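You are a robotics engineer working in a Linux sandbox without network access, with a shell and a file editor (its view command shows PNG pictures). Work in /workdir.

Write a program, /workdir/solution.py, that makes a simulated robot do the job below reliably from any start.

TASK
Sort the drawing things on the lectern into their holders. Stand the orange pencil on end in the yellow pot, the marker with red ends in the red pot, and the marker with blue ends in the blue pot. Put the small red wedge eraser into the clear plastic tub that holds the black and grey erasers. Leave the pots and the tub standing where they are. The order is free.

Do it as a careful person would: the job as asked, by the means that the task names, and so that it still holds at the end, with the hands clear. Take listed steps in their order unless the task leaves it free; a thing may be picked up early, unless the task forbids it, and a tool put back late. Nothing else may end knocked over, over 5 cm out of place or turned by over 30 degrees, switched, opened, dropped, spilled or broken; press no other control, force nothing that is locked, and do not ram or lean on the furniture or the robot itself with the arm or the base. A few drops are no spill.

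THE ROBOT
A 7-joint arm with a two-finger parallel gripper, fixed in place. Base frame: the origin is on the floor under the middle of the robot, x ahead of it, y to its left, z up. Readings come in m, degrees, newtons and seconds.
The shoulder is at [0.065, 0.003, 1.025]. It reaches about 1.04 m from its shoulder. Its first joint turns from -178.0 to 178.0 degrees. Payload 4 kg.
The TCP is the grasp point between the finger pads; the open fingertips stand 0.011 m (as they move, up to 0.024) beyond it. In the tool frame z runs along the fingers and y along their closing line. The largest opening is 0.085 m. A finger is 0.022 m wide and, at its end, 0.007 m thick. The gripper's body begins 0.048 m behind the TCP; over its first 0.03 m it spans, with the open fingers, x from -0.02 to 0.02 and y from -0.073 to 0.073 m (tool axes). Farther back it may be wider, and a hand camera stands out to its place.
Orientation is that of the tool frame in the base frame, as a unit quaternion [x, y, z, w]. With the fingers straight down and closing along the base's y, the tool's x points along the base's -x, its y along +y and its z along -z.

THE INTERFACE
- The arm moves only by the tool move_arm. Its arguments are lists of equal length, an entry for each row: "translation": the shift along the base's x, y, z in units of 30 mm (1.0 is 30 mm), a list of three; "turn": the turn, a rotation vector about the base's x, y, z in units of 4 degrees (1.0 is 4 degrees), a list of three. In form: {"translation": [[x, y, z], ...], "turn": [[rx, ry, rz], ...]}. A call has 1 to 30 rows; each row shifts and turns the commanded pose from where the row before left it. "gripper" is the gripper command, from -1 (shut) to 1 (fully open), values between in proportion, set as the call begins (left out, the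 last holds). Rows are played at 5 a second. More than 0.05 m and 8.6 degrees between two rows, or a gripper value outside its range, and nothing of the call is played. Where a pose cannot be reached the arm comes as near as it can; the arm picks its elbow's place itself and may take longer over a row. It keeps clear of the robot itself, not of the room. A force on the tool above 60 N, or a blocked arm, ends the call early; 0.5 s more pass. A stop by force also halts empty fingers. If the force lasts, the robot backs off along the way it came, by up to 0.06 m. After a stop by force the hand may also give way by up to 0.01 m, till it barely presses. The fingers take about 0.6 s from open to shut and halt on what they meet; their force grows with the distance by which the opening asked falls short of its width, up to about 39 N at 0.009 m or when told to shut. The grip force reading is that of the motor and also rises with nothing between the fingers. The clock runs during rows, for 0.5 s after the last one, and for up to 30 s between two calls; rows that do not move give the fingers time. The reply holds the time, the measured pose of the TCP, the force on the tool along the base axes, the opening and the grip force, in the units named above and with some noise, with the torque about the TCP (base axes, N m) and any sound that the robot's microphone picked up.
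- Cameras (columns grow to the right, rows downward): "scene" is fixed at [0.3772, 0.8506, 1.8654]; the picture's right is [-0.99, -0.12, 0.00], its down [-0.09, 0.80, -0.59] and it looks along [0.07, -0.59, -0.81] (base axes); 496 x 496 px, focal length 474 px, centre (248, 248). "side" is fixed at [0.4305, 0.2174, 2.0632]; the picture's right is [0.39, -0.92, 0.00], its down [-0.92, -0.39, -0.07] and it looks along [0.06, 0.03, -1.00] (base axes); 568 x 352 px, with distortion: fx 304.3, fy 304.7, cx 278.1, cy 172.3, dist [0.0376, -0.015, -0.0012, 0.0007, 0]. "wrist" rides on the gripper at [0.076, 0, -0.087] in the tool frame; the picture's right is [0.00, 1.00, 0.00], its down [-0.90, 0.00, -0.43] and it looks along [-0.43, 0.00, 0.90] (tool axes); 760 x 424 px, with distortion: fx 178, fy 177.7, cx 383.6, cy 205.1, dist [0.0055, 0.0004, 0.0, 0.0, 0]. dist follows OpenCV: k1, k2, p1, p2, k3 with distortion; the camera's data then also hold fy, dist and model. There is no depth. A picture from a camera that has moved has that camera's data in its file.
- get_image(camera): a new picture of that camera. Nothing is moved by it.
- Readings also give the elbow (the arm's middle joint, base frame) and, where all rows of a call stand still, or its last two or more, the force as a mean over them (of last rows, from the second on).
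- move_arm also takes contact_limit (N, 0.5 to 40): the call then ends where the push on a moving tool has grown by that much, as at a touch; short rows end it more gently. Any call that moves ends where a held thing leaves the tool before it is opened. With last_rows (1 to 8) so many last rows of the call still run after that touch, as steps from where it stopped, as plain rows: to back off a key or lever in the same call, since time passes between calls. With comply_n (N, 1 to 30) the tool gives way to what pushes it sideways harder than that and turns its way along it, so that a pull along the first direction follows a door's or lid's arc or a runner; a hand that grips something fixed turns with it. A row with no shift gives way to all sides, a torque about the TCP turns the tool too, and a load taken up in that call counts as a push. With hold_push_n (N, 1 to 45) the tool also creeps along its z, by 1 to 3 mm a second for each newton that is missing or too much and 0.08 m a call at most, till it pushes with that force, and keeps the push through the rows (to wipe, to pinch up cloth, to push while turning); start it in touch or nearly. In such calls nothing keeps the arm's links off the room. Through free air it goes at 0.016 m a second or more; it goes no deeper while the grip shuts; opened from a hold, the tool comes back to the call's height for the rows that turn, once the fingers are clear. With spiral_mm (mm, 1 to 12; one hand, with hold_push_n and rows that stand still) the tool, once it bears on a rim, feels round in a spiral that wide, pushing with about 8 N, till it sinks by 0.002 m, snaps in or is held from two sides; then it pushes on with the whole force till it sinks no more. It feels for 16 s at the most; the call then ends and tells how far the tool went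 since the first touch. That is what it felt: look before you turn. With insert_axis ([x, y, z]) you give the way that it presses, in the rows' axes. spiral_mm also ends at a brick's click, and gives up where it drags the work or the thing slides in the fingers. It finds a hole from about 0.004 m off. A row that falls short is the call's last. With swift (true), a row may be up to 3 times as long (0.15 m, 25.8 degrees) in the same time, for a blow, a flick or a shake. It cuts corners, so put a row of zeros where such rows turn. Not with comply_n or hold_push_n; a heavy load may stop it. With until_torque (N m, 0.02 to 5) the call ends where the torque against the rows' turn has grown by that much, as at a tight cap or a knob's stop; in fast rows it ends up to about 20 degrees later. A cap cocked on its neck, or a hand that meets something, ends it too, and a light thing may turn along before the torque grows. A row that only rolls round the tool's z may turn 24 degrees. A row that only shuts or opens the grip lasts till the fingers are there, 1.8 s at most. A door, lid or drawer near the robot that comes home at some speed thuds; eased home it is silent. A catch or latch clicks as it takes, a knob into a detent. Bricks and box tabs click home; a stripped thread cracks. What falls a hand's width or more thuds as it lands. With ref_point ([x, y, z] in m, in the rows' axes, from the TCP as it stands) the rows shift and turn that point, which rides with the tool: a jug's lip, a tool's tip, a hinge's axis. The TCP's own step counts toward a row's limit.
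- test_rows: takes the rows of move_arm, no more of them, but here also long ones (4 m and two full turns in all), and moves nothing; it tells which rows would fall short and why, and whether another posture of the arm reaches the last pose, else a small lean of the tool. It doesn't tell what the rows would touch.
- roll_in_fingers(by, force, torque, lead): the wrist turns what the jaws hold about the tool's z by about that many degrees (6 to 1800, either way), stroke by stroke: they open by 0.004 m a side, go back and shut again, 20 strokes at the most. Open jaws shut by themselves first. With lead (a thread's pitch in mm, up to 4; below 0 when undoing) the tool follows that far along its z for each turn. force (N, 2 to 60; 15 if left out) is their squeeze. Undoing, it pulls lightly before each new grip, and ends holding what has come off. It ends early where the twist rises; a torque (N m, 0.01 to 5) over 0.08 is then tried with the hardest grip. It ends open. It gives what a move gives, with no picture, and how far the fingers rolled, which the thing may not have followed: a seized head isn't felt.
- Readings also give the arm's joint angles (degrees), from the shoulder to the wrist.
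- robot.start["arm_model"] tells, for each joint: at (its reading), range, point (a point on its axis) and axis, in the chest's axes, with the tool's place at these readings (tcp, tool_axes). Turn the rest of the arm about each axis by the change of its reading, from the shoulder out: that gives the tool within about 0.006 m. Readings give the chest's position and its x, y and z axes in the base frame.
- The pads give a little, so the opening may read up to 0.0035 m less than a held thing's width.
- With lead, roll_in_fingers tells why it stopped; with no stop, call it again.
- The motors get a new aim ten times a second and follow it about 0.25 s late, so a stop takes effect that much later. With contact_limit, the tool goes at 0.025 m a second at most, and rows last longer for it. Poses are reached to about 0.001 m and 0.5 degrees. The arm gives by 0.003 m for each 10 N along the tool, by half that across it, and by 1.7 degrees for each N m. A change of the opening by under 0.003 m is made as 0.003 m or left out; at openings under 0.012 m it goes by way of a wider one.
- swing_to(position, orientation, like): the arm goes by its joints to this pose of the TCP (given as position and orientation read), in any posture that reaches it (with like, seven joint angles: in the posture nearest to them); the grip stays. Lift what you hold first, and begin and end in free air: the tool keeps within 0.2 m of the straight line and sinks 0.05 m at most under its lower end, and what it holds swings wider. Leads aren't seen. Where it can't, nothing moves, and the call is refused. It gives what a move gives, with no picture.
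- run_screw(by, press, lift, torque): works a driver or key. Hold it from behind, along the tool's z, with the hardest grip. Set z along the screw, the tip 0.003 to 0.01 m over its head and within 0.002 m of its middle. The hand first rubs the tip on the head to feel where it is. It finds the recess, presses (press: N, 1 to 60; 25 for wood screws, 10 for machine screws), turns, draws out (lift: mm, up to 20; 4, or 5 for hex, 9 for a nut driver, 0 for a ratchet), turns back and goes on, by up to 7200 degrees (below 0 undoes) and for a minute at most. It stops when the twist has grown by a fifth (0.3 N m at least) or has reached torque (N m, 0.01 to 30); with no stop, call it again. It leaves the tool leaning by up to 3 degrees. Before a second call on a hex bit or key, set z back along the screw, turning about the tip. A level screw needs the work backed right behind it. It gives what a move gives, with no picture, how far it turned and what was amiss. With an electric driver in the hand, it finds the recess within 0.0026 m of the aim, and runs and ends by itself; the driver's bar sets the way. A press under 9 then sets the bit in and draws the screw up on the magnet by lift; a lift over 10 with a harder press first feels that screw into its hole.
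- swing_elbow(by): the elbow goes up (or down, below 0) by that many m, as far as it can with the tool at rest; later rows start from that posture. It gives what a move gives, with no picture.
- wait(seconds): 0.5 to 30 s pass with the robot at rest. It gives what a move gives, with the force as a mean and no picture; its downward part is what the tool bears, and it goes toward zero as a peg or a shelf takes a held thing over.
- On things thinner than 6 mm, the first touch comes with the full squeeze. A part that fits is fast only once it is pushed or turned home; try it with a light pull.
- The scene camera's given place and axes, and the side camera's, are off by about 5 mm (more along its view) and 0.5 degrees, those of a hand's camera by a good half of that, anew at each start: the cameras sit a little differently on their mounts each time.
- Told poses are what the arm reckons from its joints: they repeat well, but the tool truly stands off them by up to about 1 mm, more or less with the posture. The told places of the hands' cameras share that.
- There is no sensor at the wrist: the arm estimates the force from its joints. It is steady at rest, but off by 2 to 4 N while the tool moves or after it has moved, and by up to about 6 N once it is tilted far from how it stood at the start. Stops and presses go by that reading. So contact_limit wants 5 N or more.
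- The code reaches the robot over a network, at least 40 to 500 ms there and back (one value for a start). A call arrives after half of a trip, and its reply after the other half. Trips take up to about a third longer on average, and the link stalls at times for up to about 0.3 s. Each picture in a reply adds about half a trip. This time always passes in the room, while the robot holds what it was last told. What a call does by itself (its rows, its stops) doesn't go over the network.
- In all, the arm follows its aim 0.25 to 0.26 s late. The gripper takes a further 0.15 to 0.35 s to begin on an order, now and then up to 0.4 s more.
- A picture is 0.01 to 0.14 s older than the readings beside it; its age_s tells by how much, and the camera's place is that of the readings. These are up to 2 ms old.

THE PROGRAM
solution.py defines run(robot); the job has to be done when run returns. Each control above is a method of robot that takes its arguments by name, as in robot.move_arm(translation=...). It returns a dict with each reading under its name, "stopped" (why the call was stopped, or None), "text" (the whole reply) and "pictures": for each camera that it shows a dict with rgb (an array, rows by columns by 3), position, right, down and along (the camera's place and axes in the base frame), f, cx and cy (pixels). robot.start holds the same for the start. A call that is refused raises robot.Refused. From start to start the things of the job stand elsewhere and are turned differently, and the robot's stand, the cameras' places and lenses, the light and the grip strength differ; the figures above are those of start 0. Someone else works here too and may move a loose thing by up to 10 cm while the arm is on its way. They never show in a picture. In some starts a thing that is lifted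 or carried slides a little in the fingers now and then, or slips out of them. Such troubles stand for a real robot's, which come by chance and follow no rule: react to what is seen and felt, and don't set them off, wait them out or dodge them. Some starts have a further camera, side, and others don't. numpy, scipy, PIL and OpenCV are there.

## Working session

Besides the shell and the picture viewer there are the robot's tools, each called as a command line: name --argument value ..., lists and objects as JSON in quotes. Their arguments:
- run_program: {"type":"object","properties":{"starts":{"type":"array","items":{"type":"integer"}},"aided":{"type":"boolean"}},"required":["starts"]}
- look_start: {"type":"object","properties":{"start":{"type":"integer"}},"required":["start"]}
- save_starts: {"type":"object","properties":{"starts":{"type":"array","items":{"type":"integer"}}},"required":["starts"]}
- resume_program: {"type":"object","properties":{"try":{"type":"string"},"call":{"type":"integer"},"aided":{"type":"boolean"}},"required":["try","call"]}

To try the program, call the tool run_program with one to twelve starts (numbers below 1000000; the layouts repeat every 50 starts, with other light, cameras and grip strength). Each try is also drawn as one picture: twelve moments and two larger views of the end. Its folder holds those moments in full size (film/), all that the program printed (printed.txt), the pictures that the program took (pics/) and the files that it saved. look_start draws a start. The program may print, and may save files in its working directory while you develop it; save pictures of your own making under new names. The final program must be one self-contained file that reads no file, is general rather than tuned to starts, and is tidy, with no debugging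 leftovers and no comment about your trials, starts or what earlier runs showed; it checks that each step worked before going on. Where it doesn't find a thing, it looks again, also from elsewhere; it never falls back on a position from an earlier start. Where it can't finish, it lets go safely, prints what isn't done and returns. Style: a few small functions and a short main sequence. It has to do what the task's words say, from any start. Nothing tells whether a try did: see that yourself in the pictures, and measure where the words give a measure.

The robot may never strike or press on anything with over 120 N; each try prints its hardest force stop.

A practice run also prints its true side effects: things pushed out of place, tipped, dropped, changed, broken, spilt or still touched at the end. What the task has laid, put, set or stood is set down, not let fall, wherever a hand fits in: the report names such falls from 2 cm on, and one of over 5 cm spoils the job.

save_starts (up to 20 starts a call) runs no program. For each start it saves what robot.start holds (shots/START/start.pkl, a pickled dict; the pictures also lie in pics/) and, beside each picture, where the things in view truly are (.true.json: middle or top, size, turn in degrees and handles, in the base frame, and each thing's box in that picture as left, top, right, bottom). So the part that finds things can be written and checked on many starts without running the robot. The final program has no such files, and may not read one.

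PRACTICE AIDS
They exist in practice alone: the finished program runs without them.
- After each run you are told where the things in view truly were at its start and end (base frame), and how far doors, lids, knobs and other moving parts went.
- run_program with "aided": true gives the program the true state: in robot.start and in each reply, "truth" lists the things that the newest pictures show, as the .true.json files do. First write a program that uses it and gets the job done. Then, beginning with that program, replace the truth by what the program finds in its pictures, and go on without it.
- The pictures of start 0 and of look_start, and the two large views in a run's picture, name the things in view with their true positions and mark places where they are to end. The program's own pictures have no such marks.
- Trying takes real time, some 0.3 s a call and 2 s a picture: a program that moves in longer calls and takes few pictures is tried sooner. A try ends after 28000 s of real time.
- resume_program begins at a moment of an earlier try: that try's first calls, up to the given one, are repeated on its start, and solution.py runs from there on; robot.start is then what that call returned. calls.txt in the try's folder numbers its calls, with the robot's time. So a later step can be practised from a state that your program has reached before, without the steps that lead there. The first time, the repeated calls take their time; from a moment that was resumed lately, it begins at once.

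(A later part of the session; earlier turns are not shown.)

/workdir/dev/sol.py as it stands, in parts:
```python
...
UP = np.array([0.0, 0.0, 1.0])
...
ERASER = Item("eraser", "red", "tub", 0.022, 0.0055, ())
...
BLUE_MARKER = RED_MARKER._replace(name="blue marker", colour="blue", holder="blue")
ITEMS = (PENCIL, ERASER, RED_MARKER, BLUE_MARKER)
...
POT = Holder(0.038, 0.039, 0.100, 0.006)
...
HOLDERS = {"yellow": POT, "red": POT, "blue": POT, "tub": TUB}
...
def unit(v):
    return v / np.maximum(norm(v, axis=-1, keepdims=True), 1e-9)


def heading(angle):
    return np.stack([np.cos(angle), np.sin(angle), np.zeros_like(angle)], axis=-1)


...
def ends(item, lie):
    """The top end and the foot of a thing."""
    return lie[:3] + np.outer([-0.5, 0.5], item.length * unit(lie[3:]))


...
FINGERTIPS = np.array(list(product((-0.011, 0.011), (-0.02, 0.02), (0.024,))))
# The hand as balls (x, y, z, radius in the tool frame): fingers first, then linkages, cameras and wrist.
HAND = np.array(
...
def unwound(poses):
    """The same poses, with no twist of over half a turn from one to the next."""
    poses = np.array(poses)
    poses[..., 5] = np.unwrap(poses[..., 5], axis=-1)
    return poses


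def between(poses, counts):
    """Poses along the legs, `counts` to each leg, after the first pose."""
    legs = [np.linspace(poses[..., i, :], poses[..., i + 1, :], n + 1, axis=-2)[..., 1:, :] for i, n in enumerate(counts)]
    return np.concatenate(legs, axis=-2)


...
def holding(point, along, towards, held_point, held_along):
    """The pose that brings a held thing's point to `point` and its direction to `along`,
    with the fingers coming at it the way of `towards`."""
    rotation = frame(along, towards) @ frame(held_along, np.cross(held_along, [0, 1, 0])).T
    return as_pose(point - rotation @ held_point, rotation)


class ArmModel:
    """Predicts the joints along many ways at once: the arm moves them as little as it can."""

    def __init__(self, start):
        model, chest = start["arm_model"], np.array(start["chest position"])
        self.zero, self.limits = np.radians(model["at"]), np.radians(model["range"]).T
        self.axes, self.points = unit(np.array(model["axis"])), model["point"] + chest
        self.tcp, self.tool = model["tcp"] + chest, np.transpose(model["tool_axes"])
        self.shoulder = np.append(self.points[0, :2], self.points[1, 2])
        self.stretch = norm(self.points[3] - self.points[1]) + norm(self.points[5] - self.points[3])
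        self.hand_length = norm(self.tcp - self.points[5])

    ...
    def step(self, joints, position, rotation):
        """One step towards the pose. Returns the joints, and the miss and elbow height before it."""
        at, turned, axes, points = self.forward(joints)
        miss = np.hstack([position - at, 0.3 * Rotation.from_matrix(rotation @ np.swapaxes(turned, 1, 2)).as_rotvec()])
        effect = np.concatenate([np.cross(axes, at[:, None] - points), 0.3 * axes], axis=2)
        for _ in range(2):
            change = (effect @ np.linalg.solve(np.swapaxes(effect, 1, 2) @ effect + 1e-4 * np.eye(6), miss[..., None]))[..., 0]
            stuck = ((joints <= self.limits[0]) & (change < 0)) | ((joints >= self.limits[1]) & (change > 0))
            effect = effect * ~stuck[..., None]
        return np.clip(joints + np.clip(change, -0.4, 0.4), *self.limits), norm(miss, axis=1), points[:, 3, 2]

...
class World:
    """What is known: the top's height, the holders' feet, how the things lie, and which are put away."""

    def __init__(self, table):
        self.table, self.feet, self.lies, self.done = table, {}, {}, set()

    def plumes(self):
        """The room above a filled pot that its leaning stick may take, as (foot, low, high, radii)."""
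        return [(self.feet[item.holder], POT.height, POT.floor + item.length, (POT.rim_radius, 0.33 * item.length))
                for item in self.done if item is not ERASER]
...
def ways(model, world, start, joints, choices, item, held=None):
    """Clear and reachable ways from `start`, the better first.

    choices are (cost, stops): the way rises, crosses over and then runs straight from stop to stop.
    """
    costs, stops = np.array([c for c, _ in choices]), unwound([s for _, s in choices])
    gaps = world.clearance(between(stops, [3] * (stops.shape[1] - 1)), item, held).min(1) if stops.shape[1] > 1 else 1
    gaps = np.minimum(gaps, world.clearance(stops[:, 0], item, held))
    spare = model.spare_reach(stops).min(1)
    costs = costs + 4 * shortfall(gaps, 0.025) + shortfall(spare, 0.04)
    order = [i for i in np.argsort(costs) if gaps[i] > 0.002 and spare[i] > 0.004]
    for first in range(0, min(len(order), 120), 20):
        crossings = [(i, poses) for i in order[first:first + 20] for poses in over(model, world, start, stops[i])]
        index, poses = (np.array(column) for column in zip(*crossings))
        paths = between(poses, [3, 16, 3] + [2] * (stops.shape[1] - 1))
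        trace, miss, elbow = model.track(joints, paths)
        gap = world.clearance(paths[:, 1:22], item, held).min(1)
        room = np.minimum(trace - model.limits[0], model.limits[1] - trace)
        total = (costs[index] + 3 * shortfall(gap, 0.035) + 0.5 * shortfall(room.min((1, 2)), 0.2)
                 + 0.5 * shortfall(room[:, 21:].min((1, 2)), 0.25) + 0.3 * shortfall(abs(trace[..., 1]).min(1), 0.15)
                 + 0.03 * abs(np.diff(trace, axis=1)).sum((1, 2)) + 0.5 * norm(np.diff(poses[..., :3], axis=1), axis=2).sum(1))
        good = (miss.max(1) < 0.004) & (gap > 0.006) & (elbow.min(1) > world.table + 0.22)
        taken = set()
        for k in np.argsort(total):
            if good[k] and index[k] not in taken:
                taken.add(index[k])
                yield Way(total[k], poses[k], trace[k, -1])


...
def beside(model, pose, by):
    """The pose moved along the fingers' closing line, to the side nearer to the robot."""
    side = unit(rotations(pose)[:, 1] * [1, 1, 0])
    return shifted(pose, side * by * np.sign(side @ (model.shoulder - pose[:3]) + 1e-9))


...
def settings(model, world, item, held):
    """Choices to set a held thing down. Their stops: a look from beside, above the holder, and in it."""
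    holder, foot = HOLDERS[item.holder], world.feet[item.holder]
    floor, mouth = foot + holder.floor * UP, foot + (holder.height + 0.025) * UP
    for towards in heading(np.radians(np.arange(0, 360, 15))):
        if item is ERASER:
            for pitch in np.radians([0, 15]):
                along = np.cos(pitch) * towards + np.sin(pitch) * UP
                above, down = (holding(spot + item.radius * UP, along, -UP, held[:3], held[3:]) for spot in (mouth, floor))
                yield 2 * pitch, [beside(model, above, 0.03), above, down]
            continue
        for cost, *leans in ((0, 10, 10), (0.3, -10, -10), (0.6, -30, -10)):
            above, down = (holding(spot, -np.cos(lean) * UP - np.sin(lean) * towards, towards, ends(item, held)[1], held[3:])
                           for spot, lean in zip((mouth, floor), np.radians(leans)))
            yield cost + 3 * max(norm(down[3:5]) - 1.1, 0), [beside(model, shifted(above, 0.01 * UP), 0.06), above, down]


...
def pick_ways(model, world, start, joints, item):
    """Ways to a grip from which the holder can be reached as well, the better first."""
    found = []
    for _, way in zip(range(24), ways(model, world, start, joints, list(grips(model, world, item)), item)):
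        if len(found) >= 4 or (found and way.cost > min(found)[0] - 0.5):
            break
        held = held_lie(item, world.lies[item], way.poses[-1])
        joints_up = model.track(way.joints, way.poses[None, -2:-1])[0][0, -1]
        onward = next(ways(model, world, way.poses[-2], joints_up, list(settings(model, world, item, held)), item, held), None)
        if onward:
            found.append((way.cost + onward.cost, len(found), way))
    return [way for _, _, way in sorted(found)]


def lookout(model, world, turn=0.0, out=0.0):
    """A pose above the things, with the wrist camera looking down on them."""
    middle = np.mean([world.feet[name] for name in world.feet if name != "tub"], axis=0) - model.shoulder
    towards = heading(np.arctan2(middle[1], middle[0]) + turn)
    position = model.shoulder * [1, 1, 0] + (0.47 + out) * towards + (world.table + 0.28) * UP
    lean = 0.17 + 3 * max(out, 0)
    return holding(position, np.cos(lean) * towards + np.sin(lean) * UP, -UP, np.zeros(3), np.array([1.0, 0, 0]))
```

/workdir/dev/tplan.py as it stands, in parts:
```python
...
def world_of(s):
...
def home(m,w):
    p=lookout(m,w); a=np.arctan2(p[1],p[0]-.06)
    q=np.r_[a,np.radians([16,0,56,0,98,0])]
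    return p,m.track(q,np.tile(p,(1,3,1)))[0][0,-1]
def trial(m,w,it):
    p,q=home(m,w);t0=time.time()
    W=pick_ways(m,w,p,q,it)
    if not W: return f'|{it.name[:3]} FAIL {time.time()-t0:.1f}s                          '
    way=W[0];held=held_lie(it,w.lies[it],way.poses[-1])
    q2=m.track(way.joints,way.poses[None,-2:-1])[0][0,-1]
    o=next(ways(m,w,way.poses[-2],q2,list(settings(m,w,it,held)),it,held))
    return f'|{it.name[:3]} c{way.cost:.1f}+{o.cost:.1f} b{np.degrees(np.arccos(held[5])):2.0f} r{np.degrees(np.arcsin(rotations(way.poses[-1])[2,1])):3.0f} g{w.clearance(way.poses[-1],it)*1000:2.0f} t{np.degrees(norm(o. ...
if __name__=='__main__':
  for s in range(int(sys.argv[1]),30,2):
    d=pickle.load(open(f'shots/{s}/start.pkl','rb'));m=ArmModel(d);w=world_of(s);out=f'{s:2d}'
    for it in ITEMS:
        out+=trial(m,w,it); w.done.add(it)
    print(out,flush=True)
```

View /workdir/dev/t.png

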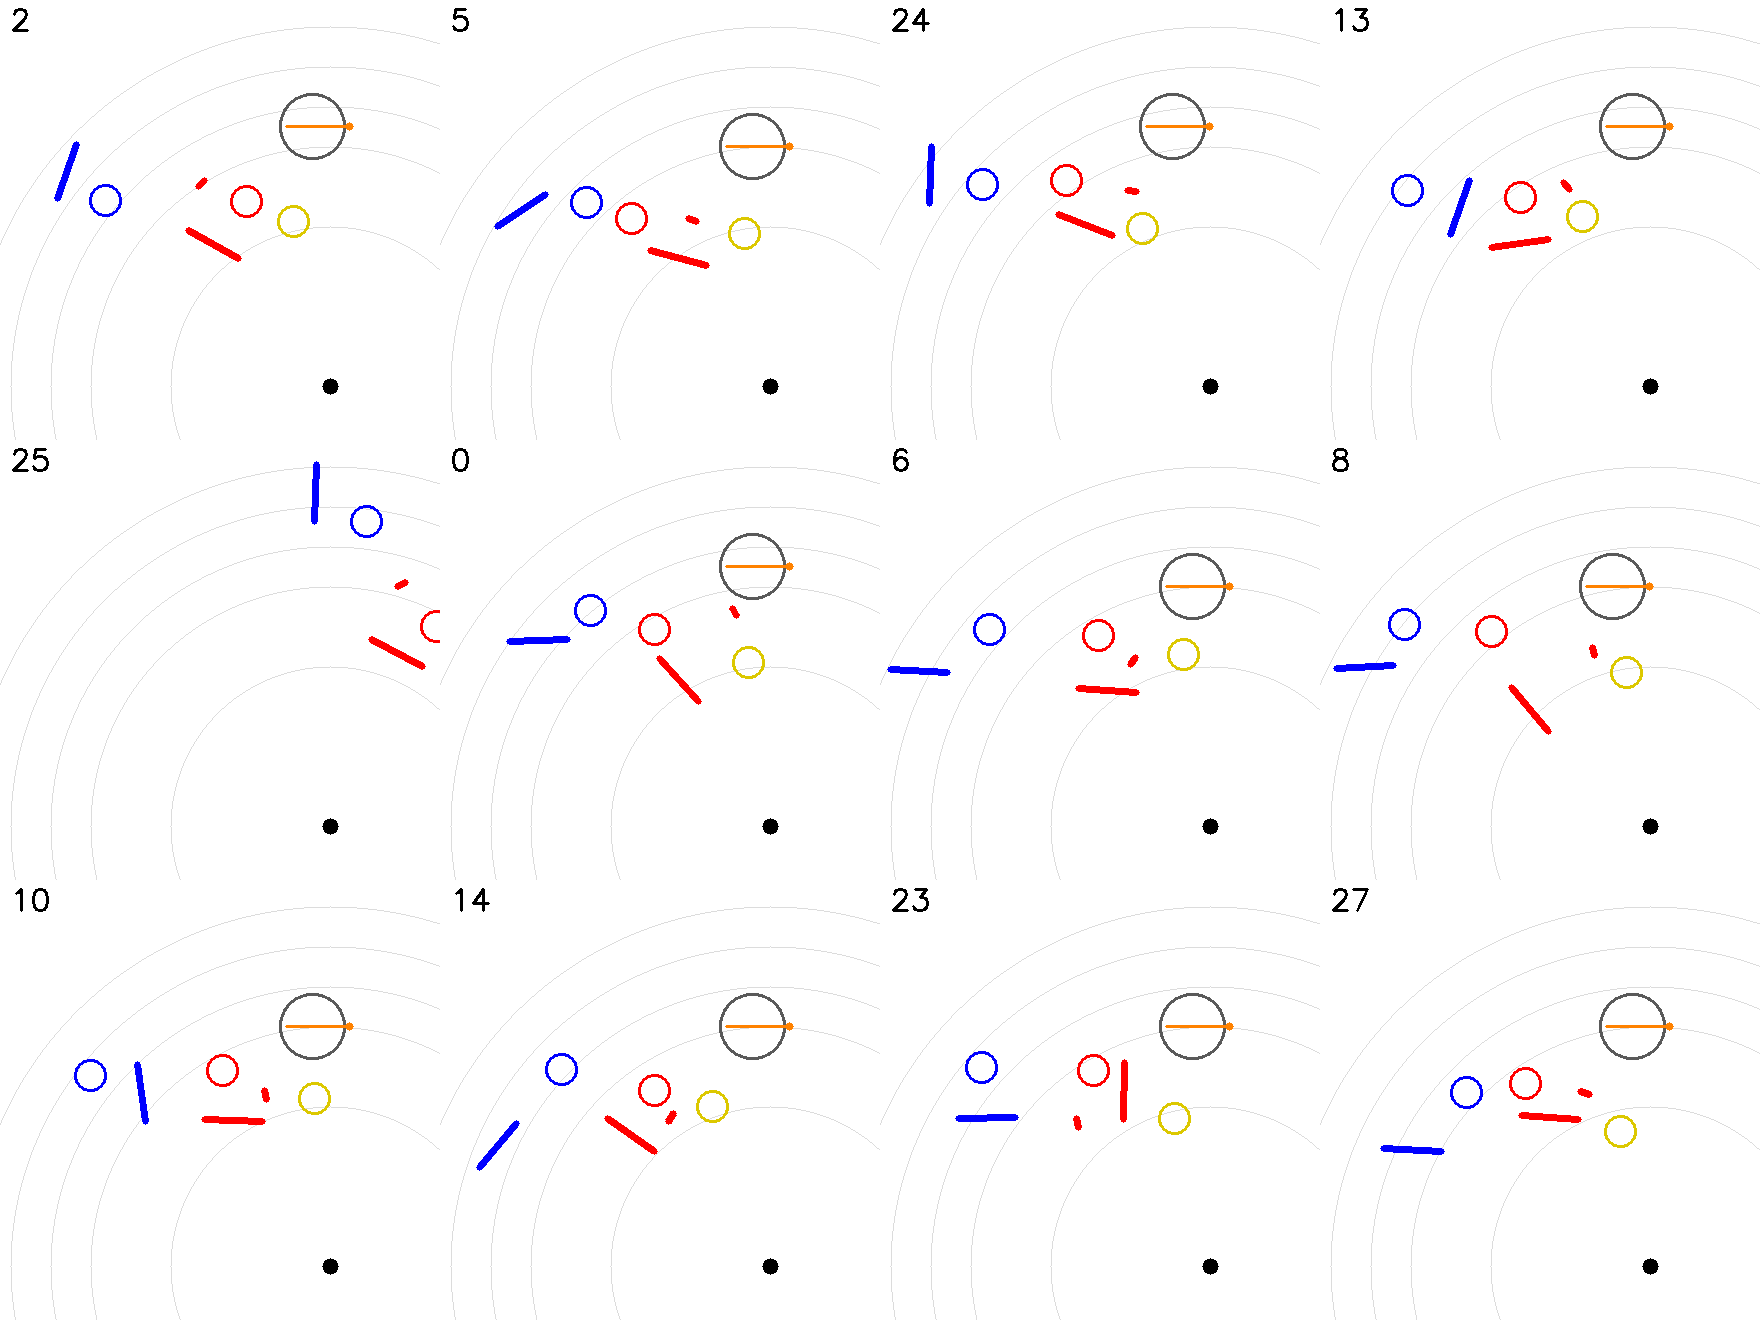

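```bash
cd /workdir && cp dev/p2_plan.py dev/p2_old.py && cat > dev/p2_plan.py <<'E'


# ---------------------------------------------------------------- poses and ways

# A pose is x, y, z of the TCP, the tool's lean (a level rotation vector) and its twist about the vertical.
DOWN = np.diag([-1.0, 1.0, -1.0])
PAD = np.array([0, 0, 0.008])
FINGER_BALLS = 4

# One choice of how to take a thing or to set it down. `held` is the thing's lie in the tool frame.
Choice = namedtuple("Choice", "cost stops opening held")
# A way leads over `poses`, the last of which are its choice's stops, and ends with the arm at `joints`.
Way = namedtuple("Way", "cost poses joints choice")


def hand_balls(opening):
    """The hand as balls (x, y, z, radius in the tool frame): fingers first, then linkages, cameras and wrist."""
    side = opening / 2
    linkage = ((side + 0.014, -0.028, 0.018), (0.8 * side + 0.025, -0.05, 0.022), (0.048, -0.075, 0.021))
    return np.array(
        [(0, s * (side + 0.003), z, 0.012) for s in (-1, 1) for z in (0.012, -0.008)]
        + [(0, s * y, z, r) for s in (-1, 1) for y, z, r in linkage]
        + [(0, 0, -0.07, 0.028), (-0.042, 0, -0.106, 0.026), (0.08, 0, -0.104, 0.023)]
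        + [(0.058, y, -0.158, 0.026) for y in (-0.028, 0.028)]
        + [(0, 0, z, 0.043) for z in (-0.12, -0.16, -0.2, -0.24)] + [(0, 0, -0.31, 0.07)])


def fingertips(opening):
    return np.array(list(product((-0.011, 0.011), (-opening / 2 - 0.005, opening / 2 + 0.005), (0.024,))))


def rotations(poses):
    turns = poses.reshape(-1, 6)[:, 3:]
    whole = Rotation.from_rotvec(turns * [1, 1, 0]) * Rotation.from_rotvec(turns * UP)
    return (whole.as_matrix() @ DOWN).reshape(poses.shape[:-1] + (3, 3))


def as_pose(position, rotation):
    lean = unit(np.cross(-UP, rotation[:, 2])) * np.arccos(np.clip(-rotation[2, 2], -1, 1))
    rest = Rotation.from_rotvec(-lean).as_matrix() @ rotation @ DOWN
    return np.r_[position, lean[:2], np.arctan2(rest[1, 0], rest[0, 0])]


def to_base(poses, points):
    return poses[..., None, :3] + points @ np.swapaxes(rotations(poses), -1, -2)


def shifted(pose, shift):
    return pose + np.r_[shift, 0, 0, 0]


def turned(vector, axis, degrees):
    return Rotation.from_rotvec(axis * np.radians(degrees)).apply(vector)


def unwound(poses):
    """The same poses, with no twist of over half a turn from one to the next."""
    poses = np.array(poses)
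    poses[..., 5] = np.unwrap(poses[..., 5], axis=-1)
    return poses


def between(poses, counts):
    """Poses along the legs, `counts` to each leg, after the first pose."""
    legs = [np.linspace(poses[..., i, :], poses[..., i + 1, :], n + 1, axis=-2)[..., 1:, :] for i, n in enumerate(counts)]
    return np.concatenate(legs, axis=-2)


def frame(along, towards):
    towards = unit(towards - along * (towards @ along))
    return np.column_stack([along, np.cross(towards, along), towards])


def holding(point, along, towards, held_point, held_along):
    """The pose that brings a held thing's point to `point` and its direction to `along`,
    with the fingers coming at it the way of `towards`."""
    rotation = frame(along, towards) @ frame(held_along, np.cross(held_along, [0, 1, 0])).T
    return as_pose(point - rotation @ held_point, rotation)


class ArmModel:
    """Predicts the joints along many ways at once: the arm moves them as little as it can."""

    def __init__(self, start):
        model, chest = start["arm_model"], np.array(start["chest position"])
        self.zero, self.limits = np.radians(model["at"]), np.radians(model["range"]).T
        self.axes, self.points = unit(np.array(model["axis"])), model["point"] + chest
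        self.tcp, self.tool = model["tcp"] + chest, np.transpose(model["tool_axes"])
        self.shoulder = np.append(self.points[0, :2], self.points[1, 2])
        self.stretch = norm(self.points[3] - self.points[1]) + norm(self.points[5] - self.points[3])
        self.hand_length = norm(self.tcp - self.points[5])

    def forward(self, joints):
        rotation, shift, axes, points = np.tile(np.eye(3), (len(joints), 1, 1)), 0, [], []
        for axis, point, angle in zip(self.axes, self.points, (joints - self.zero).T):
            axes.append(rotation @ axis)
            points.append(rotation @ point + shift)
            rotation = rotation @ Rotation.from_rotvec(np.outer(angle, axis)).as_matrix()
            shift = points[-1] - rotation @ point
        return rotation @ self.tcp + shift, rotation @ self.tool, np.stack(axes, 1), np.stack(points, 1)

    def step(self, joints, position, rotation):
        """One step towards the pose. Returns the joints, and the miss and elbow height before it."""
        at, tool, axes, points = self.forward(joints)
        miss = np.hstack([position - at, 0.3 * Rotation.from_matrix(rotation @ np.swapaxes(tool, 1, 2)).as_rotvec()])
        effect = np.concatenate([np.cross(axes, at[:, None] - points), 0.3 * axes], axis=2)
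        for _ in range(2):
            change = (effect @ np.linalg.solve(np.swapaxes(effect, 1, 2) @ effect + 1e-4 * np.eye(6), miss[..., None]))[..., 0]
            stuck = ((joints <= self.limits[0]) & (change < 0)) | ((joints >= self.limits[1]) & (change > 0))
            effect = effect * ~stuck[..., None]
        return np.clip(joints + np.clip(change, -0.4, 0.4), *self.limits), norm(miss, axis=1), points[:, 3, 2]

    def track(self, joints, paths):
        joints, trace, tools = np.tile(joints, (len(paths), 1)), [], rotations(paths)
        for i in range(paths.shape[1]):
            for _ in range(3):
                joints, miss, elbow = self.step(joints, paths[:, i, :3], tools[:, i])
            trace.append((joints, miss, elbow))
        return [np.stack(column, 1) for column in zip(*trace)]

    def to_shoulder(self, poses):
        return self.shoulder - poses[..., :3] + self.hand_length * rotations(poses)[..., 2]

    def spare_reach(self, poses):
        return self.stretch - norm(self.to_shoulder(poses), axis=-1)

    def drawn_in(self, pose):
        """The pose, moved level towards the robot where it would stretch the arm."""
        return shifted(pose, 1.1 * max(0.012 - self.spare_reach(pose), 0) * unit(self.to_shoulder(pose) * [1, 1, 0]))


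class World:
    """What is known: the top's height, the holders' feet, how the things lie, and which are put away."""

    def __init__(self, table):
        self.table, self.feet, self.lies, self.done = table, {}, {}, set()

    def clearance(self, poses, balls, item):
        """The least gap, at each pose, between the balls and all but `item`. Fingers and load may touch the top."""
        spots = to_base(poses, balls[..., :3])
        height, index = spots[..., 2] - self.table, np.arange(balls.shape[-2])
        gaps = np.where((index >= FINGER_BALLS) & (index < len(hand_balls(0))), height, 1.0)
        for name, foot in self.feet.items():
            holder = HOLDERS[name]
            radial = norm(spots[..., :2] - foot[:2], axis=-1) - np.interp(height, (0, holder.height), holder[:2])
            gaps = np.minimum(gaps, np.hypot(radial, np.maximum(height - holder.height, 0)))
        for other, lie in self.lies.items():
            if other is not item:
                along = np.clip((spots - lie[:3]) @ lie[3:], -other.length / 2, other.length / 2)
                doubt = 0.008 if other in self.done else 0
                gaps = np.minimum(gaps, norm(spots - lie[:3] - along[..., None] * lie[3:], axis=-1) - other.radius - doubt)
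        return (gaps - balls[..., 3]).min(-1)


def loaded(choice, item):
    """The balls of the hand and of the thing in it."""
    return np.vstack([hand_balls(choice.opening), np.c_[np.linspace(*ends(item, choice.held), 8), np.full(8, item.radius)]])


def shortfall(value, wanted):
    return np.maximum(1 - value / wanted, 0) ** 2


def ways(model, world, start, joints, choices, item=None, carrying=False):
    """Clear and reachable ways from `start`, the better first.

    A way rises, crosses over and then runs straight through the stops of one of the choices.
    """
    stops = unwound([choice.stops for choice in choices])
    balls = np.array([loaded(c, item) if carrying else hand_balls(c.opening) for c in choices])[:, None]
    legs = [3] * (stops.shape[1] - 1)
    gaps = world.clearance(between(np.hstack([stops[:, :1], stops]), [1] + legs), balls, item).min(1)
    spare = model.spare_reach(stops).min(1)
    costs = [choice.cost for choice in choices] + 4 * shortfall(gaps, 0.025) + shortfall(spare, 0.04)
    order = [i for i in np.argsort(costs) if gaps[i] > 0.001 and spare[i] > 0.004]
    for first in range(0, min(len(order), 120), 20):
        crossings = [(i, poses) for i in order[first:first + 20] for poses in over(model, world, start, stops[i])]
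        index, poses = (np.array(column) for column in zip(*crossings))
        paths = between(poses, [3, 16, 3] + legs)
        trace, miss, elbow = model.track(joints, paths)
        gap = world.clearance(paths[:, 1:22], balls[index], item).min(1)
        room = np.minimum(trace - model.limits[0], model.limits[1] - trace)
        total = (costs[index] + 3 * shortfall(gap, 0.035) + 0.5 * shortfall(room.min((1, 2)), 0.2)
                 + 0.5 * shortfall(room[:, 21:].min((1, 2)), 0.25) + 0.3 * shortfall(abs(trace[..., 1]).min(1), 0.15)
                 + 0.03 * abs(np.diff(trace, axis=1)).sum((1, 2)) + 0.5 * norm(np.diff(poses[..., :3], axis=1), axis=2).sum(1))
        good = (miss.max(1) < 0.004) & (gap > 0.006) & (elbow.min(1) > world.table + 0.22)
        taken = set()
        for k in np.argsort(total):
            if good[k] and index[k] not in taken:
                taken.add(index[k])
                yield Way(total[k], poses[k], trace[k, -1], choices[index[k]])


def over(model, world, start, stops):
    """Variants of the crossing: how high, and which way round."""
    for level, winding in product((0, 0.12, 0.16, 0.2, 0.25, 0.3), (0, 1)):
        poses = unwound([start, start, stops[0], *stops])
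        poses[2:, 5] -= winding * 2 * np.pi * np.sign(poses[2, 5] - start[5])
        for i in (1, 2):
            if poses[i, 2] < world.table + level:
                poses[i, 2] = world.table + level
                poses[i] = model.drawn_in(poses[i])
        yield poses


def beside(model, pose, by):
    """The pose moved along the fingers' closing line, to the side nearer to the robot."""
    side = unit(rotations(pose)[:, 1] * [1, 1, 0])
    return model.drawn_in(shifted(pose, side * by * np.sign(side @ model.to_shoulder(pose) + 1e-9)))


def grip_styles(item, lie):
    """Styles to grip: which way along the thing, how far behind its middle, and the hand's slant, roll and skew."""
    if item is ERASER:
        return product(range(0, 360, 60), (0.0,), (105, 90, 80, 70, 60), (0,), (0, -20, 20))
    if lie[5] < -0.15:
        return product((0,), (0.045, 0.035, 0.025), (45, 55, 65, 75), (0, -10, 10, -20, 20, -30, 30), (0,))
    backs = item.length / 2 - np.array([0.02, 0.032])
    return product((0, 180), backs, (40, 50, 60, 70, 85), (0, -7, 7), (0, -15, 15, -30, 30))


def grip(model, world, item, style):
    """The choice to take a thing in this style. Its stops: a look from beside, the hover and the grip."""
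    (way_round, back, slant, roll, skew), lie = style, world.lies[item]
    spot = lie[:3] - back * turned(lie[3:], UP, way_round)
    along = turned(lie[3:], UP, way_round + skew)
    towards = turned(frame(along, -UP)[:, 2], along, roll)
    held_along = turned(UP, np.array([0, 1, 0]), slant)
    opening = 0.038 if item is ERASER else 2 * item.radius + 0.021 + abs(skew) * 0.0004
    pose = holding(spot, along, towards, PAD, held_along)
    lift = max(world.table + 0.0015 - to_base(pose, fingertips(opening))[:, 2].min(), 0)
    pose = shifted(pose, lift * UP)
    held = np.r_[(spot + back * along - pose[:3]) @ rotations(pose), held_along]
    hover = model.drawn_in(shifted(pose, -0.06 * unit(towards + rotations(pose)[:, 2])))
    cost = abs(slant - (90 if item is ERASER else 50)) / 50 + abs(roll) / (10 if lift else 60) + abs(skew) / 20
    if skew:
        swung = np.c_[np.linspace(*ends(item, held), 8), np.full(8, item.radius)]
        cost += 10 * shortfall(world.clearance(pose, np.vstack([hand_balls(0), swung]), item), 0.005)
    return Choice(cost, [beside(model, shifted(hover, 0.015 * UP), 0.045), hover, pose], opening, held)


def resting(item, foot, lean, back=0.015):
    """How a stick stands in its pot when it leans on the rim in the direction `lean`."""
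    end = foot + POT.floor * UP - back * lean
    along = unit(end - foot - POT.height * UP - (POT.rim_radius - 0.003 - item.radius) * lean)
    return np.r_[end - item.length / 2 * along, along]


def settings(model, world, item, held):
    """Choices to set a held thing down. Their stops: a look from beside, above the holder, and in it."""
    holder, foot = HOLDERS[item.holder], world.feet[item.holder]
    floor, mouth = foot + holder.floor * UP, foot + (holder.height + 0.025) * UP
    waiting = np.array([lie[:2] for other, lie in world.lies.items() if other is not item and other not in world.done] + [(9, 9)])
    for towards in heading(np.radians(np.arange(0, 360, 15))):
        if item is ERASER:
            for pitch in np.radians([0, -15, 15]):
                along = np.cos(pitch) * towards + np.sin(pitch) * UP
                above, down = (holding(spot + item.radius * UP, along, -UP, held[:3], held[3:]) for spot in (mouth, floor))
                yield Choice(2 * abs(pitch), [beside(model, above, 0.03), model.drawn_in(above), down], 0.032, held)
            continue
        for cost, *leans in ((0, 7, 7), (0.3, -7, -7), (0.6, -30, -7)):
            above, down = (holding(spot, -np.cos(lean) * UP - np.sin(lean) * towards, towards, ends(item, held)[1], held[3:])
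                           for spot, lean in zip((mouth, floor), np.radians(leans)))
            top = foot + 0.06 * np.sign(leans[1]) * towards
            cost += 3 * max(norm(down[3:5]) - 1.1, 0) + 5 * shortfall(norm(waiting - top[:2], axis=1), 0.16).sum()
            yield Choice(cost, [beside(model, shifted(above, 0.01 * UP), 0.06), above, down], 2 * item.radius + 0.014, held)


def pick_ways(model, world, start, joints, item):
    """Ways to a grip from which the holder can be reached as well, the better first."""
    found, choices = [], [grip(model, world, item, style) for style in grip_styles(item, world.lies[item])]
    for _, way in zip(range(24), ways(model, world, start, joints, choices, item)):
        if len(found) >= 4 or (found and way.cost > min(found)[0] - 0.5):
            break
        joints_up = model.track(way.joints, way.poses[None, -2:-1])[0][0, -1]
        onward = next(ways(model, world, way.poses[-2], joints_up, list(settings(model, world, item, way.choice.held)), item, True), None)
        if onward:
            found.append((way.cost + onward.cost, len(found), way))
    return [way for _, _, way in sorted(found)]


def lookout(model, world, turn=0.0, out=0.0):
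    """A pose above the things, with the wrist camera looking down on them."""
    middle = np.mean([world.feet[name] for name in world.feet if name != "tub"], axis=0) - model.shoulder
    towards = heading(np.arctan2(middle[1], middle[0]) + turn)
    position = model.shoulder * [1, 1, 0] + (0.47 + out) * towards + (world.table + 0.28) * UP
    lean = 0.17 + 3 * max(out, 0)
    return holding(position, np.cos(lean) * towards + np.sin(lean) * UP, -UP, np.zeros(3), np.array([1.0, 0, 0]))
E
python - <<'E'
import re
s=open('/workdir/dev/tplan.py').read()
i=s.index('def trial')
s=s[:i]+'''def trial(m,w,it):
    p,q=home(m,w);t0=time.time()
    W=pick_ways(m,w,p,q,it)
    if not W: return f'|{it.name[:3]} FAIL {time.time()-t0:.1f}s                              '
    way=W[0];held=way.choice.held
    q2=m.track(way.joints,way.poses[None,-2:-1])[0][0,-1]
    o=next(ways(m,w,way.poses[-2],q2,list(settings(m,w,it,held)),it,True))
    d=rotations(way.poses[-1])@held[3:]; sk=np.degrees(np.arccos(min(1,abs(d@w.lies[it][3:]))))
    s=f'|{it.name[:3]} c{way.cost:.1f}+{o.cost:.1f} b{np.degrees(np.arccos(held[5])):3.0f} r{np.degrees(np.arcsin(rotations(way.poses[-1])[2,1])):3.0f} k{sk:2.0f} g{w.clearance(way.poses[-1],hand_balls(way.choice.opening),it)*1000:2.0f} t{np.degrees(norm(o.poses[-1,3:5])):2.0f} g{w.clearance(o.poses[-1],loaded(o.choice,it),it)*1000:2.0f} {time.time()-t0:.0f}s'
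    if it is ERASER: del w.lies[it]
    else: w.lies[it]=resting(it,w.feet[it.holder],unit(-(rotations(o.poses[-1])@held[3:])*[1,1,0]))
    return s
if __name__=='__main__':
  for s in range(int(sys.argv[1]),30,2):
    d=pickle.load(open(f'shots/{s}/start.pkl','rb'));m=ArmModel(d);w=world_of(s);out=f'{s:2d}'
    for it in ITEMS:
        out+=trial(m,w,it); w.done.add(it)
    print(out,flush=True)
'''
open('/workdir/dev/tplan.py','w').write(s)
E
cat dev/p0_head.py dev/p1_see.py dev/p2_plan.py > dev/sol.py; export OMP_NUM_THREADS=1; python dev/tplan.py 0 > dev/o0 2>&1 & python dev/tplan.py 1 > dev/o1 2>&1; wait; cat dev/o0 dev/o1 | sort -n
```

```text
 0|pen c1.5+2.1 b 55 r  0 k 0 g16 t62 g14 1s|era c0.6+0.4 b 80 r  0 k60 g26 t10 g21 1s|red c0.8+0.9 b 60 r -0 k 0 g34 t53 g20 2s|blu c2.5+1.2 b 70 r  7 k 0 g12 t63 g14 1s
 1|pen c1.2+1.3 b 65 r  0 k 0 g16 t58 g18 1s|era c0.2+0.4 b 90 r  0 k 0 g35 t 0 g22 1s|red c0.6+1.8 b 50 r -0 k 0 g30 t43 g20 1s|blu c1.2+0.6 b 50 r  0 k15 g30 t43 g20 1s
 2|pen c1.3+2.1 b 75 r  9 k 0 g18 t68 g11 1s|era c0.2+1.1 b 90 r  0 k60 g25 t 0 g22 1s|red c0.8+2.0 b 60 r -0 k 0 g34 t53 g20 1s|blu FAIL 0.2s                              
 3|pen c1.3+2.2 b 75 r  9 k 0 g18 t68 g11 1s|era c0.5+0.6 b 80 r  0 k 0 g33 t10 g21 1s|red c0.6+0.9 b 50 r -0 k 0 g30 t43 g20 1s|blu c0.4+0.6 b 50 r  0 k 0 g30 t43 g20 1s
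 4|pen c1.1+1.5 b 65 r  0 k 0 g16 t58 g18 1s|era c0.8+0.5 b 80 r  0 k60 g18 t10 g21 1s|red c1.0+1.0 b 70 r  0 k 0 g36 t63 g20 2s|blu c0.4+0.7 b 50 r -0 k 0 g30 t43 g20 1s
 5|pen c1.2+1.6 b 65 r  0 k 0 g16 t58 g18 1s|era c0.2+0.4 b 90 r  0 k 0 g29 t 0 g22 1s|red c1.0+0.9 b 70 r  0 k 0 g24 t63 g20 1s|blu c4.2+1.4 b 70 r  7 k 0 g 7 t63 g14 1s
 6|pen c1.2+1.5 b 65 r  0 k 0 g16 t58 g18 1s|era c0.8+0.4 b 80 r  0 k60 g17 t10 g21 1s|red c0.6+0.6 b 60 r  0 k 0 g34 t53 g20 1s|blu c0.4+0.7 b 50 r -0 k 0 g30 t43 g20 1s
 7|pen c1.2+1.6 b 65 r  0 k 0 g16 t58 g18 1s|era c0.2+0.4 b 90 r  0 k 0 g27 t 0 g22 1s|red c0.8+0.7 b 70 r  0 k 0 g36 t63 g20 1s|blu c0.4+0.7 b 50 r  0 k 0 g30 t43 g20 1s
 8|pen c0.9+2.0 b 55 r  0 k 0 g16 t62 g14 1s|era c0.5+0.5 b105 r  0 k60 g30 t15 g19 1s|red c0.8+0.9 b 60 r  0 k 0 g34 t53 g20 1s|blu c1.9+0.9 b 50 r -0 k30 g22 t43 g20 1s
 9|pen c1.3+2.2 b 75 r  9 k 0 g18 t68 g11 1s|era c0.6+0.7 b105 r  0 k60 g22 t15 g19 1s|red c0.3+0.6 b 50 r -0 k 0 g30 t43 g20 1s|blu c1.4+0.7 b 40 r -0 k15 g25 t33 g20 1s
10|pen c1.2+1.6 b 65 r  0 k 0 g16 t58 g18 1s|era c0.4+0.4 b 90 r  0 k60 g21 t 0 g22 1s|red c0.5+0.6 b 60 r -0 k 0 g34 t53 g20 1s|blu c0.3+0.7 b 50 r  0 k 0 g30 t43 g20 1s
11|pen c1.5+2.1 b 55 r  0 k 0 g16 t62 g14 1s|era c1.5+1.6 b 90 r  0 k 0 g13 t 0 g22 1s|red c0.3+0.6 b 50 r  0 k 0 g30 t43 g20 1s|blu c0.4+0.8 b 50 r -0 k 0 g30 t43 g20 1s
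12|pen c1.3+2.3 b 75 r  9 k 0 g18 t68 g11 1s|era c0.2+1.1 b 90 r  0 k60 g35 t 0 g22 1s|red c0.6+0.9 b 50 r  0 k 0 g30 t43 g20 1s|blu c0.4+0.7 b 50 r  0 k 0 g30 t43 g20 1s
13|pen c1.5+2.3 b 55 r  0 k 0 g16 t62 g14 1s|era c1.8+0.7 b 80 r  0 k20 g19 t10 g21 1s|red c0.7+1.0 b 70 r  0 k 0 g36 t63 g20 1s|blu c0.3+0.9 b 50 r  0 k 0 g30 t43 g20 1s
14|pen c1.2+1.6 b 65 r  0 k 0 g16 t58 g18 1s|era c2.5+0.5 b 90 r  0 k80 g11 t 0 g22 1s|red c0.8+0.9 b 60 r -0 k 0 g34 t53 g20 1s|blu c1.2+0.7 b 50 r -0 k15 g30 t43 g20 1s
15|pen c1.3+2.2 b 75 r  9 k 0 g18 t68 g11 1s|era c0.2+1.1 b 90 r  0 k 0 g35 t 0 g22 1s|red c0.8+0.9 b 60 r  0 k 0 g34 t53 g20 1s|blu c1.1+1.7 b 85 r -0 k 0 g20 t78 g20 1s
16|pen c1.2+1.6 b 65 r  0 k 0 g16 t58 g18 1s|era c0.6+0.7 b 80 r -0 k60 g22 t10 g21 1s|red c0.7+0.9 b 70 r  0 k 0 g36 t63 g20 1s|blu c0.5+0.5 b 60 r  0 k 0 g34 t53 g20 1s
17|pen c1.2+1.7 b 65 r  0 k 0 g16 t58 g18 1s|era c0.7+0.4 b 80 r -0 k 0 g21 t10 g21 1s|red c1.0+0.8 b 70 r -0 k 0 g25 t63 g20 1s|blu c1.1+0.6 b 40 r -0 k 0 g25 t33 g20 1s
18|pen c1.2+1.3 b 65 r  0 k 0 g16 t58 g18 1s|era c0.3+0.8 b 90 r  0 k 0 g31 t 0 g22 1s|red c0.7+0.9 b 50 r -0 k 0 g30 t43 g20 1s|blu c0.4+1.5 b 50 r  0 k 0 g30 t57 g14 1s
19|pen c1.2+1.3 b 65 r  0 k 0 g16 t58 g18 1s|era c0.9+0.5 b105 r -0 k60 g20 t15 g19 1s|red c0.5+1.2 b 60 r  0 k 0 g34 t53 g20 1s|blu c1.9+0.6 b 50 r  0 k30 g21 t43 g20 1s
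20|pen c1.2+1.3 b 65 r  0 k 0 g16 t58 g18 1s|era c0.4+0.5 b 80 r  0 k 0 g28 t10 g21 1s|red c0.6+1.1 b 60 r  0 k 0 g34 t53 g20 1s|blu c0.4+0.6 b 50 r -0 k 0 g30 t43 g20 1s
21|pen c1.2+1.4 b 65 r  0 k 0 g16 t58 g18 1s|era c0.2+0.5 b 90 r  0 k 0 g35 t 0 g22 1s|red c0.8+1.1 b 60 r  0 k 0 g34 t53 g20 1s|blu c0.5+0.7 b 60 r -0 k 0 g34 t53 g20 1s
22|pen c0.9+2.3 b 55 r  0 k 0 g16 t62 g14 1s|era c0.6+0.6 b105 r -0 k60 g35 t15 g19 1s|red c0.5+0.8 b 60 r  0 k 0 g34 t53 g20 1s|blu c0.5+0.7 b 60 r  0 k 0 g34 t53 g20 1s
23|pen c1.2+1.6 b 65 r  0 k 0 g16 t58 g18 1s|era c0.2+0.5 b 90 r  0 k 0 g24 t 0 g22 1s|red c1.9+0.6 b 50 r -0 k30 g30 t43 g20 1s|blu c0.3+0.7 b 50 r  0 k 0 g30 t43 g20 1s
24|pen c1.5+2.2 b 55 r  0 k 0 g16 t62 g14 1s|era c0.8+0.8 b 80 r  0 k60 g20 t10 g21 1s|red c2.4+1.4 b 85 r  7 k 0 g14 t78 g20 1s|blu c2.4+1.6 b 40 r -0 k15 g25 t47 g14 1s
25|pen c2.2+1.1 b 75 r  9 k 0 g15 t68 g18 1s|era c0.4+1.0 b 80 r  0 k60 g37 t10 g21 1s|red c0.3+1.0 b 50 r  0 k 0 g30 t43 g20 1s|blu c1.9+0.7 b 50 r -0 k30 g30 t43 g20 1s
26|pen c1.3+2.3 b 75 r  9 k 0 g18 t68 g11 1s|era c0.2+1.1 b 90 r  0 k 0 g35 t 0 g22 1s|red c0.8+0.9 b 60 r  0 k 0 g34 t53 g20 1s|blu c0.5+0.7 b 60 r -0 k 0 g34 t53 g20 1s
27|pen c1.2+1.9 b 65 r  0 k 0 g16 t58 g18 1s|era c0.2+0.4 b 90 r  0 k60 g35 t 0 g22 1s|red c1.0+1.3 b 85 r -0 k 0 g22 t78 g20 1s|blu c0.4+0.6 b 50 r -0 k 0 g30 t43 g20 1s
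28|pen c1.2+1.5 b 65 r  0 k 0 g16 t58 g18 1s|era c0.4+0.3 b 90 r  0 k60 g21 t 0 g22 1s|red c0.3+0.6 b 50 r  0 k 0 g30 t43 g20 1s|blu c0.4+0.6 b 50 r  0 k 0 g30 t43 g20 1s
29|pen c1.2+1.7 b 65 r  0 k 0 g16 t58 g18 1s|era c0.2+0.4 b 90 r  0 k60 g34 t 0 g22 1s|red c0.3+0.7 b 50 r  0 k 0 g30 t43 g20 1s|blu c0.3+0.7 b 50 r -0 k 0 g30 t43 g20 1s
```

```bash
cd /workdir && cat > dev/t5.py <<'E'
import sys; sys.path.insert(0,'dev')
from tplan import *
s=2;d=pickle.load(open(f'shots/{s}/start.pkl','rb'));m=ArmModel(d);w=world_of(s);it=BLUE_MARKER
print(ends(it,w.lies[it]),w.feet['blue'],m.stretch)
R=[]
for st in grip_styles(it,w.lies[it]):
    c=grip(m,w,it,st);S=np.array(c.stops)
    R.append((m.spare_reach(S).round(3),w.clearance(S,hand_balls(c.opening),it).round(3),st,round(c.cost,1)))
R.sort(key=lambda r:-r[0].min())
for r in R[:25]: print(r)
E
python dev/t5.py
```

```text
[[0.52792266 0.68044091 0.952     ]
 [0.66407734 0.63355909 0.952     ]] [0.525 0.561 0.945] 0.7351788477443022
(array([0.101, 0.07 , 0.065]), array([-0.008, -0.001, -0.003]), (0, np.float64(0.05199999999999999), 40, 7, 30), np.float64(29.7))
(array([0.1  , 0.07 , 0.065]), array([-0.012, -0.009, -0.012]), (0, np.float64(0.039999999999999994), 40, 7, 30), np.float64(118.8))
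(array([0.077, 0.045, 0.045]), array([-0.01 ,  0.009,  0.002]), (0, np.float64(0.05199999999999999), 40, 0, 30), np.float64(4.3))
(array([0.076, 0.045, 0.045]), array([-0.009,  0.001, -0.006]), (0, np.float64(0.039999999999999994), 40, 0, 30), np.float64(50.7))
(array([0.065, 0.037, 0.038]), array([-0.011,  0.001, -0.007]), (0, np.float64(0.05199999999999999), 50, 7, 30), np.float64(64.5))
(array([0.064, 0.036, 0.036]), array([-0.009, -0.003, -0.015]), (0, np.float64(0.039999999999999994), 50, 7, 30), np.float64(154.6))
(array([0.051, 0.018, 0.024]), array([-0.005,  0.022,  0.007]), (0, np.float64(0.05199999999999999), 40, -7, 30), np.float64(2.4))
(array([0.05 , 0.018, 0.024]), array([-0.006,  0.015,  0.001]), (0, np.float64(0.039999999999999994), 40, -7, 30), np.float64(10.2))
(array([0.049, 0.012, 0.012]), array([-0.011,  0.023,  0.014]), (0, np.float64(0.05199999999999999), 40, 7, 15), np.float64(1.6))
(array([0.041, 0.012, 0.015]), array([-0.011,  0.01 , -0.   ]), (0, np.float64(0.05199999999999999), 50, 0, 30), np.float64(12.5))
(array([0.041, 0.012, 0.014]), array([-0.009,  0.004, -0.007]), (0, np.float64(0.039999999999999994), 50, 0, 30), np.float64(60.6))
(array([0.049, 0.012, 0.011]), array([-0.009,  0.013,  0.007]), (0, np.float64(0.039999999999999994), 40, 7, 15), np.float64(1.6))
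(array([0.038, 0.012, 0.005]), array([-0.001, -0.006, -0.01 ]), (0, np.float64(0.05199999999999999), 60, 7, 30), np.float64(87.5))
(array([0.037, 0.012, 0.003]), array([-0.005, -0.01 , -0.014]), (0, np.float64(0.039999999999999994), 60, 7, 30), np.float64(147.5))
(array([ 0.047,  0.013, -0.004]), array([-0.001,  0.004,  0.011]), (0, np.float64(0.05199999999999999), 50, 7, 15), np.float64(1.4))
(array([ 0.047,  0.013, -0.005]), array([ 0.004, -0.005,  0.002]), (0, np.float64(0.039999999999999994), 50, 7, 15), np.float64(4.1))
(array([ 0.043,  0.013, -0.009]), array([0.014, 0.001, 0.008]), (0, np.float64(0.05199999999999999), 50, -7, 30), np.float64(2.2))
(array([ 0.043,  0.013, -0.01 ]), array([ 0.01 , -0.005,  0.001]), (0, np.float64(0.039999999999999994), 50, -7, 30), np.float64(9.0))
(array([ 0.051,  0.014, -0.011]), array([-0.007,  0.01 ,  0.018]), (0, np.float64(0.05199999999999999), 40, 0, 15), np.float64(1.0))
(array([ 0.051,  0.014, -0.012]), array([-0.005,  0.   ,  0.011]), (0, np.float64(0.039999999999999994), 40, 0, 15), np.float64(1.0))
(array([ 0.039,  0.013, -0.02 ]), array([ 0.001, -0.008, -0.001]), (0, np.float64(0.05199999999999999), 60, 0, 30), np.float64(17.2))
(array([ 0.039,  0.013, -0.022]), array([-0.004, -0.011, -0.006]), (0, np.float64(0.039999999999999994), 60, 0, 30), np.float64(49.4))
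(array([ 0.045,  0.013, -0.025]), array([-0.006, -0.008,  0.004]), (0, np.float64(0.05199999999999999), 60, 7, 15), np.float64(1.9))
(array([ 0.045,  0.013, -0.026]), array([-0.011, -0.01 , -0.003]), (0, np.float64(0.039999999999999994), 60, 7, 15), np.float64(26.8))
(array([ 0.049,  0.014, -0.031]), array([-0.008, -0.01 ,  0.015]), (0, np.float64(0.05199999999999999), 50, 0, 15), np.float64(0.8))
```

```bash
cd /workdir && cat dev/tsee.py; python - <<'E'
import pickle
L=pickle.load(open('/workdir/runs/004_start0/log.pkl','rb'))
for t in L:
    if t[0]!='go': print(t[0],t[1],list(t[2].keys()), list(t[2]['pictures'][t[1]].keys())); break
print(L[0][3]['text'])
import json
t=[t for t in L if t[0]!='go'][0]
print(json.dumps(t[2].get('truth'))[:1500])
E
```

```text
import pickle,json,glob,time,sys,numpy as np
sys.path.insert(0,'dev')
from sol import *
def truth(s):
    th={}
    for f in glob.glob(f'shots/{s}/pics/*.true.json'):
        for t in json.load(open(f))['things']:
            if 'size' in t: th[(t['name'],tuple(t['centre']))]=t
    return list(th.values())
def err(T,name,x,dz=0):
    if x is None: return '   -  '
    e=min((np.array(t['centre'])-x[:3]-[0,0,dz] for t in T if t['name']==name and (name!='wedge eraser' or t['centre'][2]<.952)),key=norm)
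    return f'{norm(e)*1000:5.0f} '
for s in range(30):
    d=pickle.load(open(f'shots/{s}/start.pkl','rb'));T=truth(s);t0=time.time()
    p,R=np.array(d['position']),Rotation.from_quat(d['orientation']).as_matrix()
    shots={c:Shot(d['pictures'][c],[p+b@R.T for b in hand_shape(d['opening'])] if c=='wrist' else ()) for c in('scene','side','wrist')}
    z=find_table(shots.values());out=f'{s:2d} z{(z-.945)*1000:4.0f} '
    fr={}
    tub=[np.array(t['centre']) for t in T if t['name']=='plastic tub'][0]
    for c,sh in shots.items():
        out+='|'
        pots=[find_pot(sh,k,z) for k in('yellow','red','blue')]
        for x in pots: out+=err(T,'brush pot',x,.05)[2:]
        free=sh.free&~sh.cover([q for x in pots if x is not None for q in pot_shape(x)],2); fr[c]=free
        for it in(BLUE_MARKER,RED_MARKER):
            m=find_marker(it,sh,free,z); out+=err(T,'sketch marker',m)[2:]
        if m is not None: free=free&~sh.cover(item_shape(RED_MARKER,m),2)
        out+=err(T,'wedge eraser',find_eraser(sh,free,z))[2:]
        x,pk=find_tub(sh,tub+[.03,-.04,0],z,.15); out+='T'+err(T,'plastic tub',x,.034)[2:]+f'{pk:.2f}'
    for a,b in combinations(shots,2):
        out+=err(T,'drawing pencil',find_pencil([shots[a],shots[b]],[fr[a],fr[b]],z))[1:]
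    print(out,f'{time.time()-t0:.1f}s')Traceback (most recent call last):
  File "<stdin>", line 4, in <module>
AttributeError: 'tuple' object has no attribute 'keys'
```

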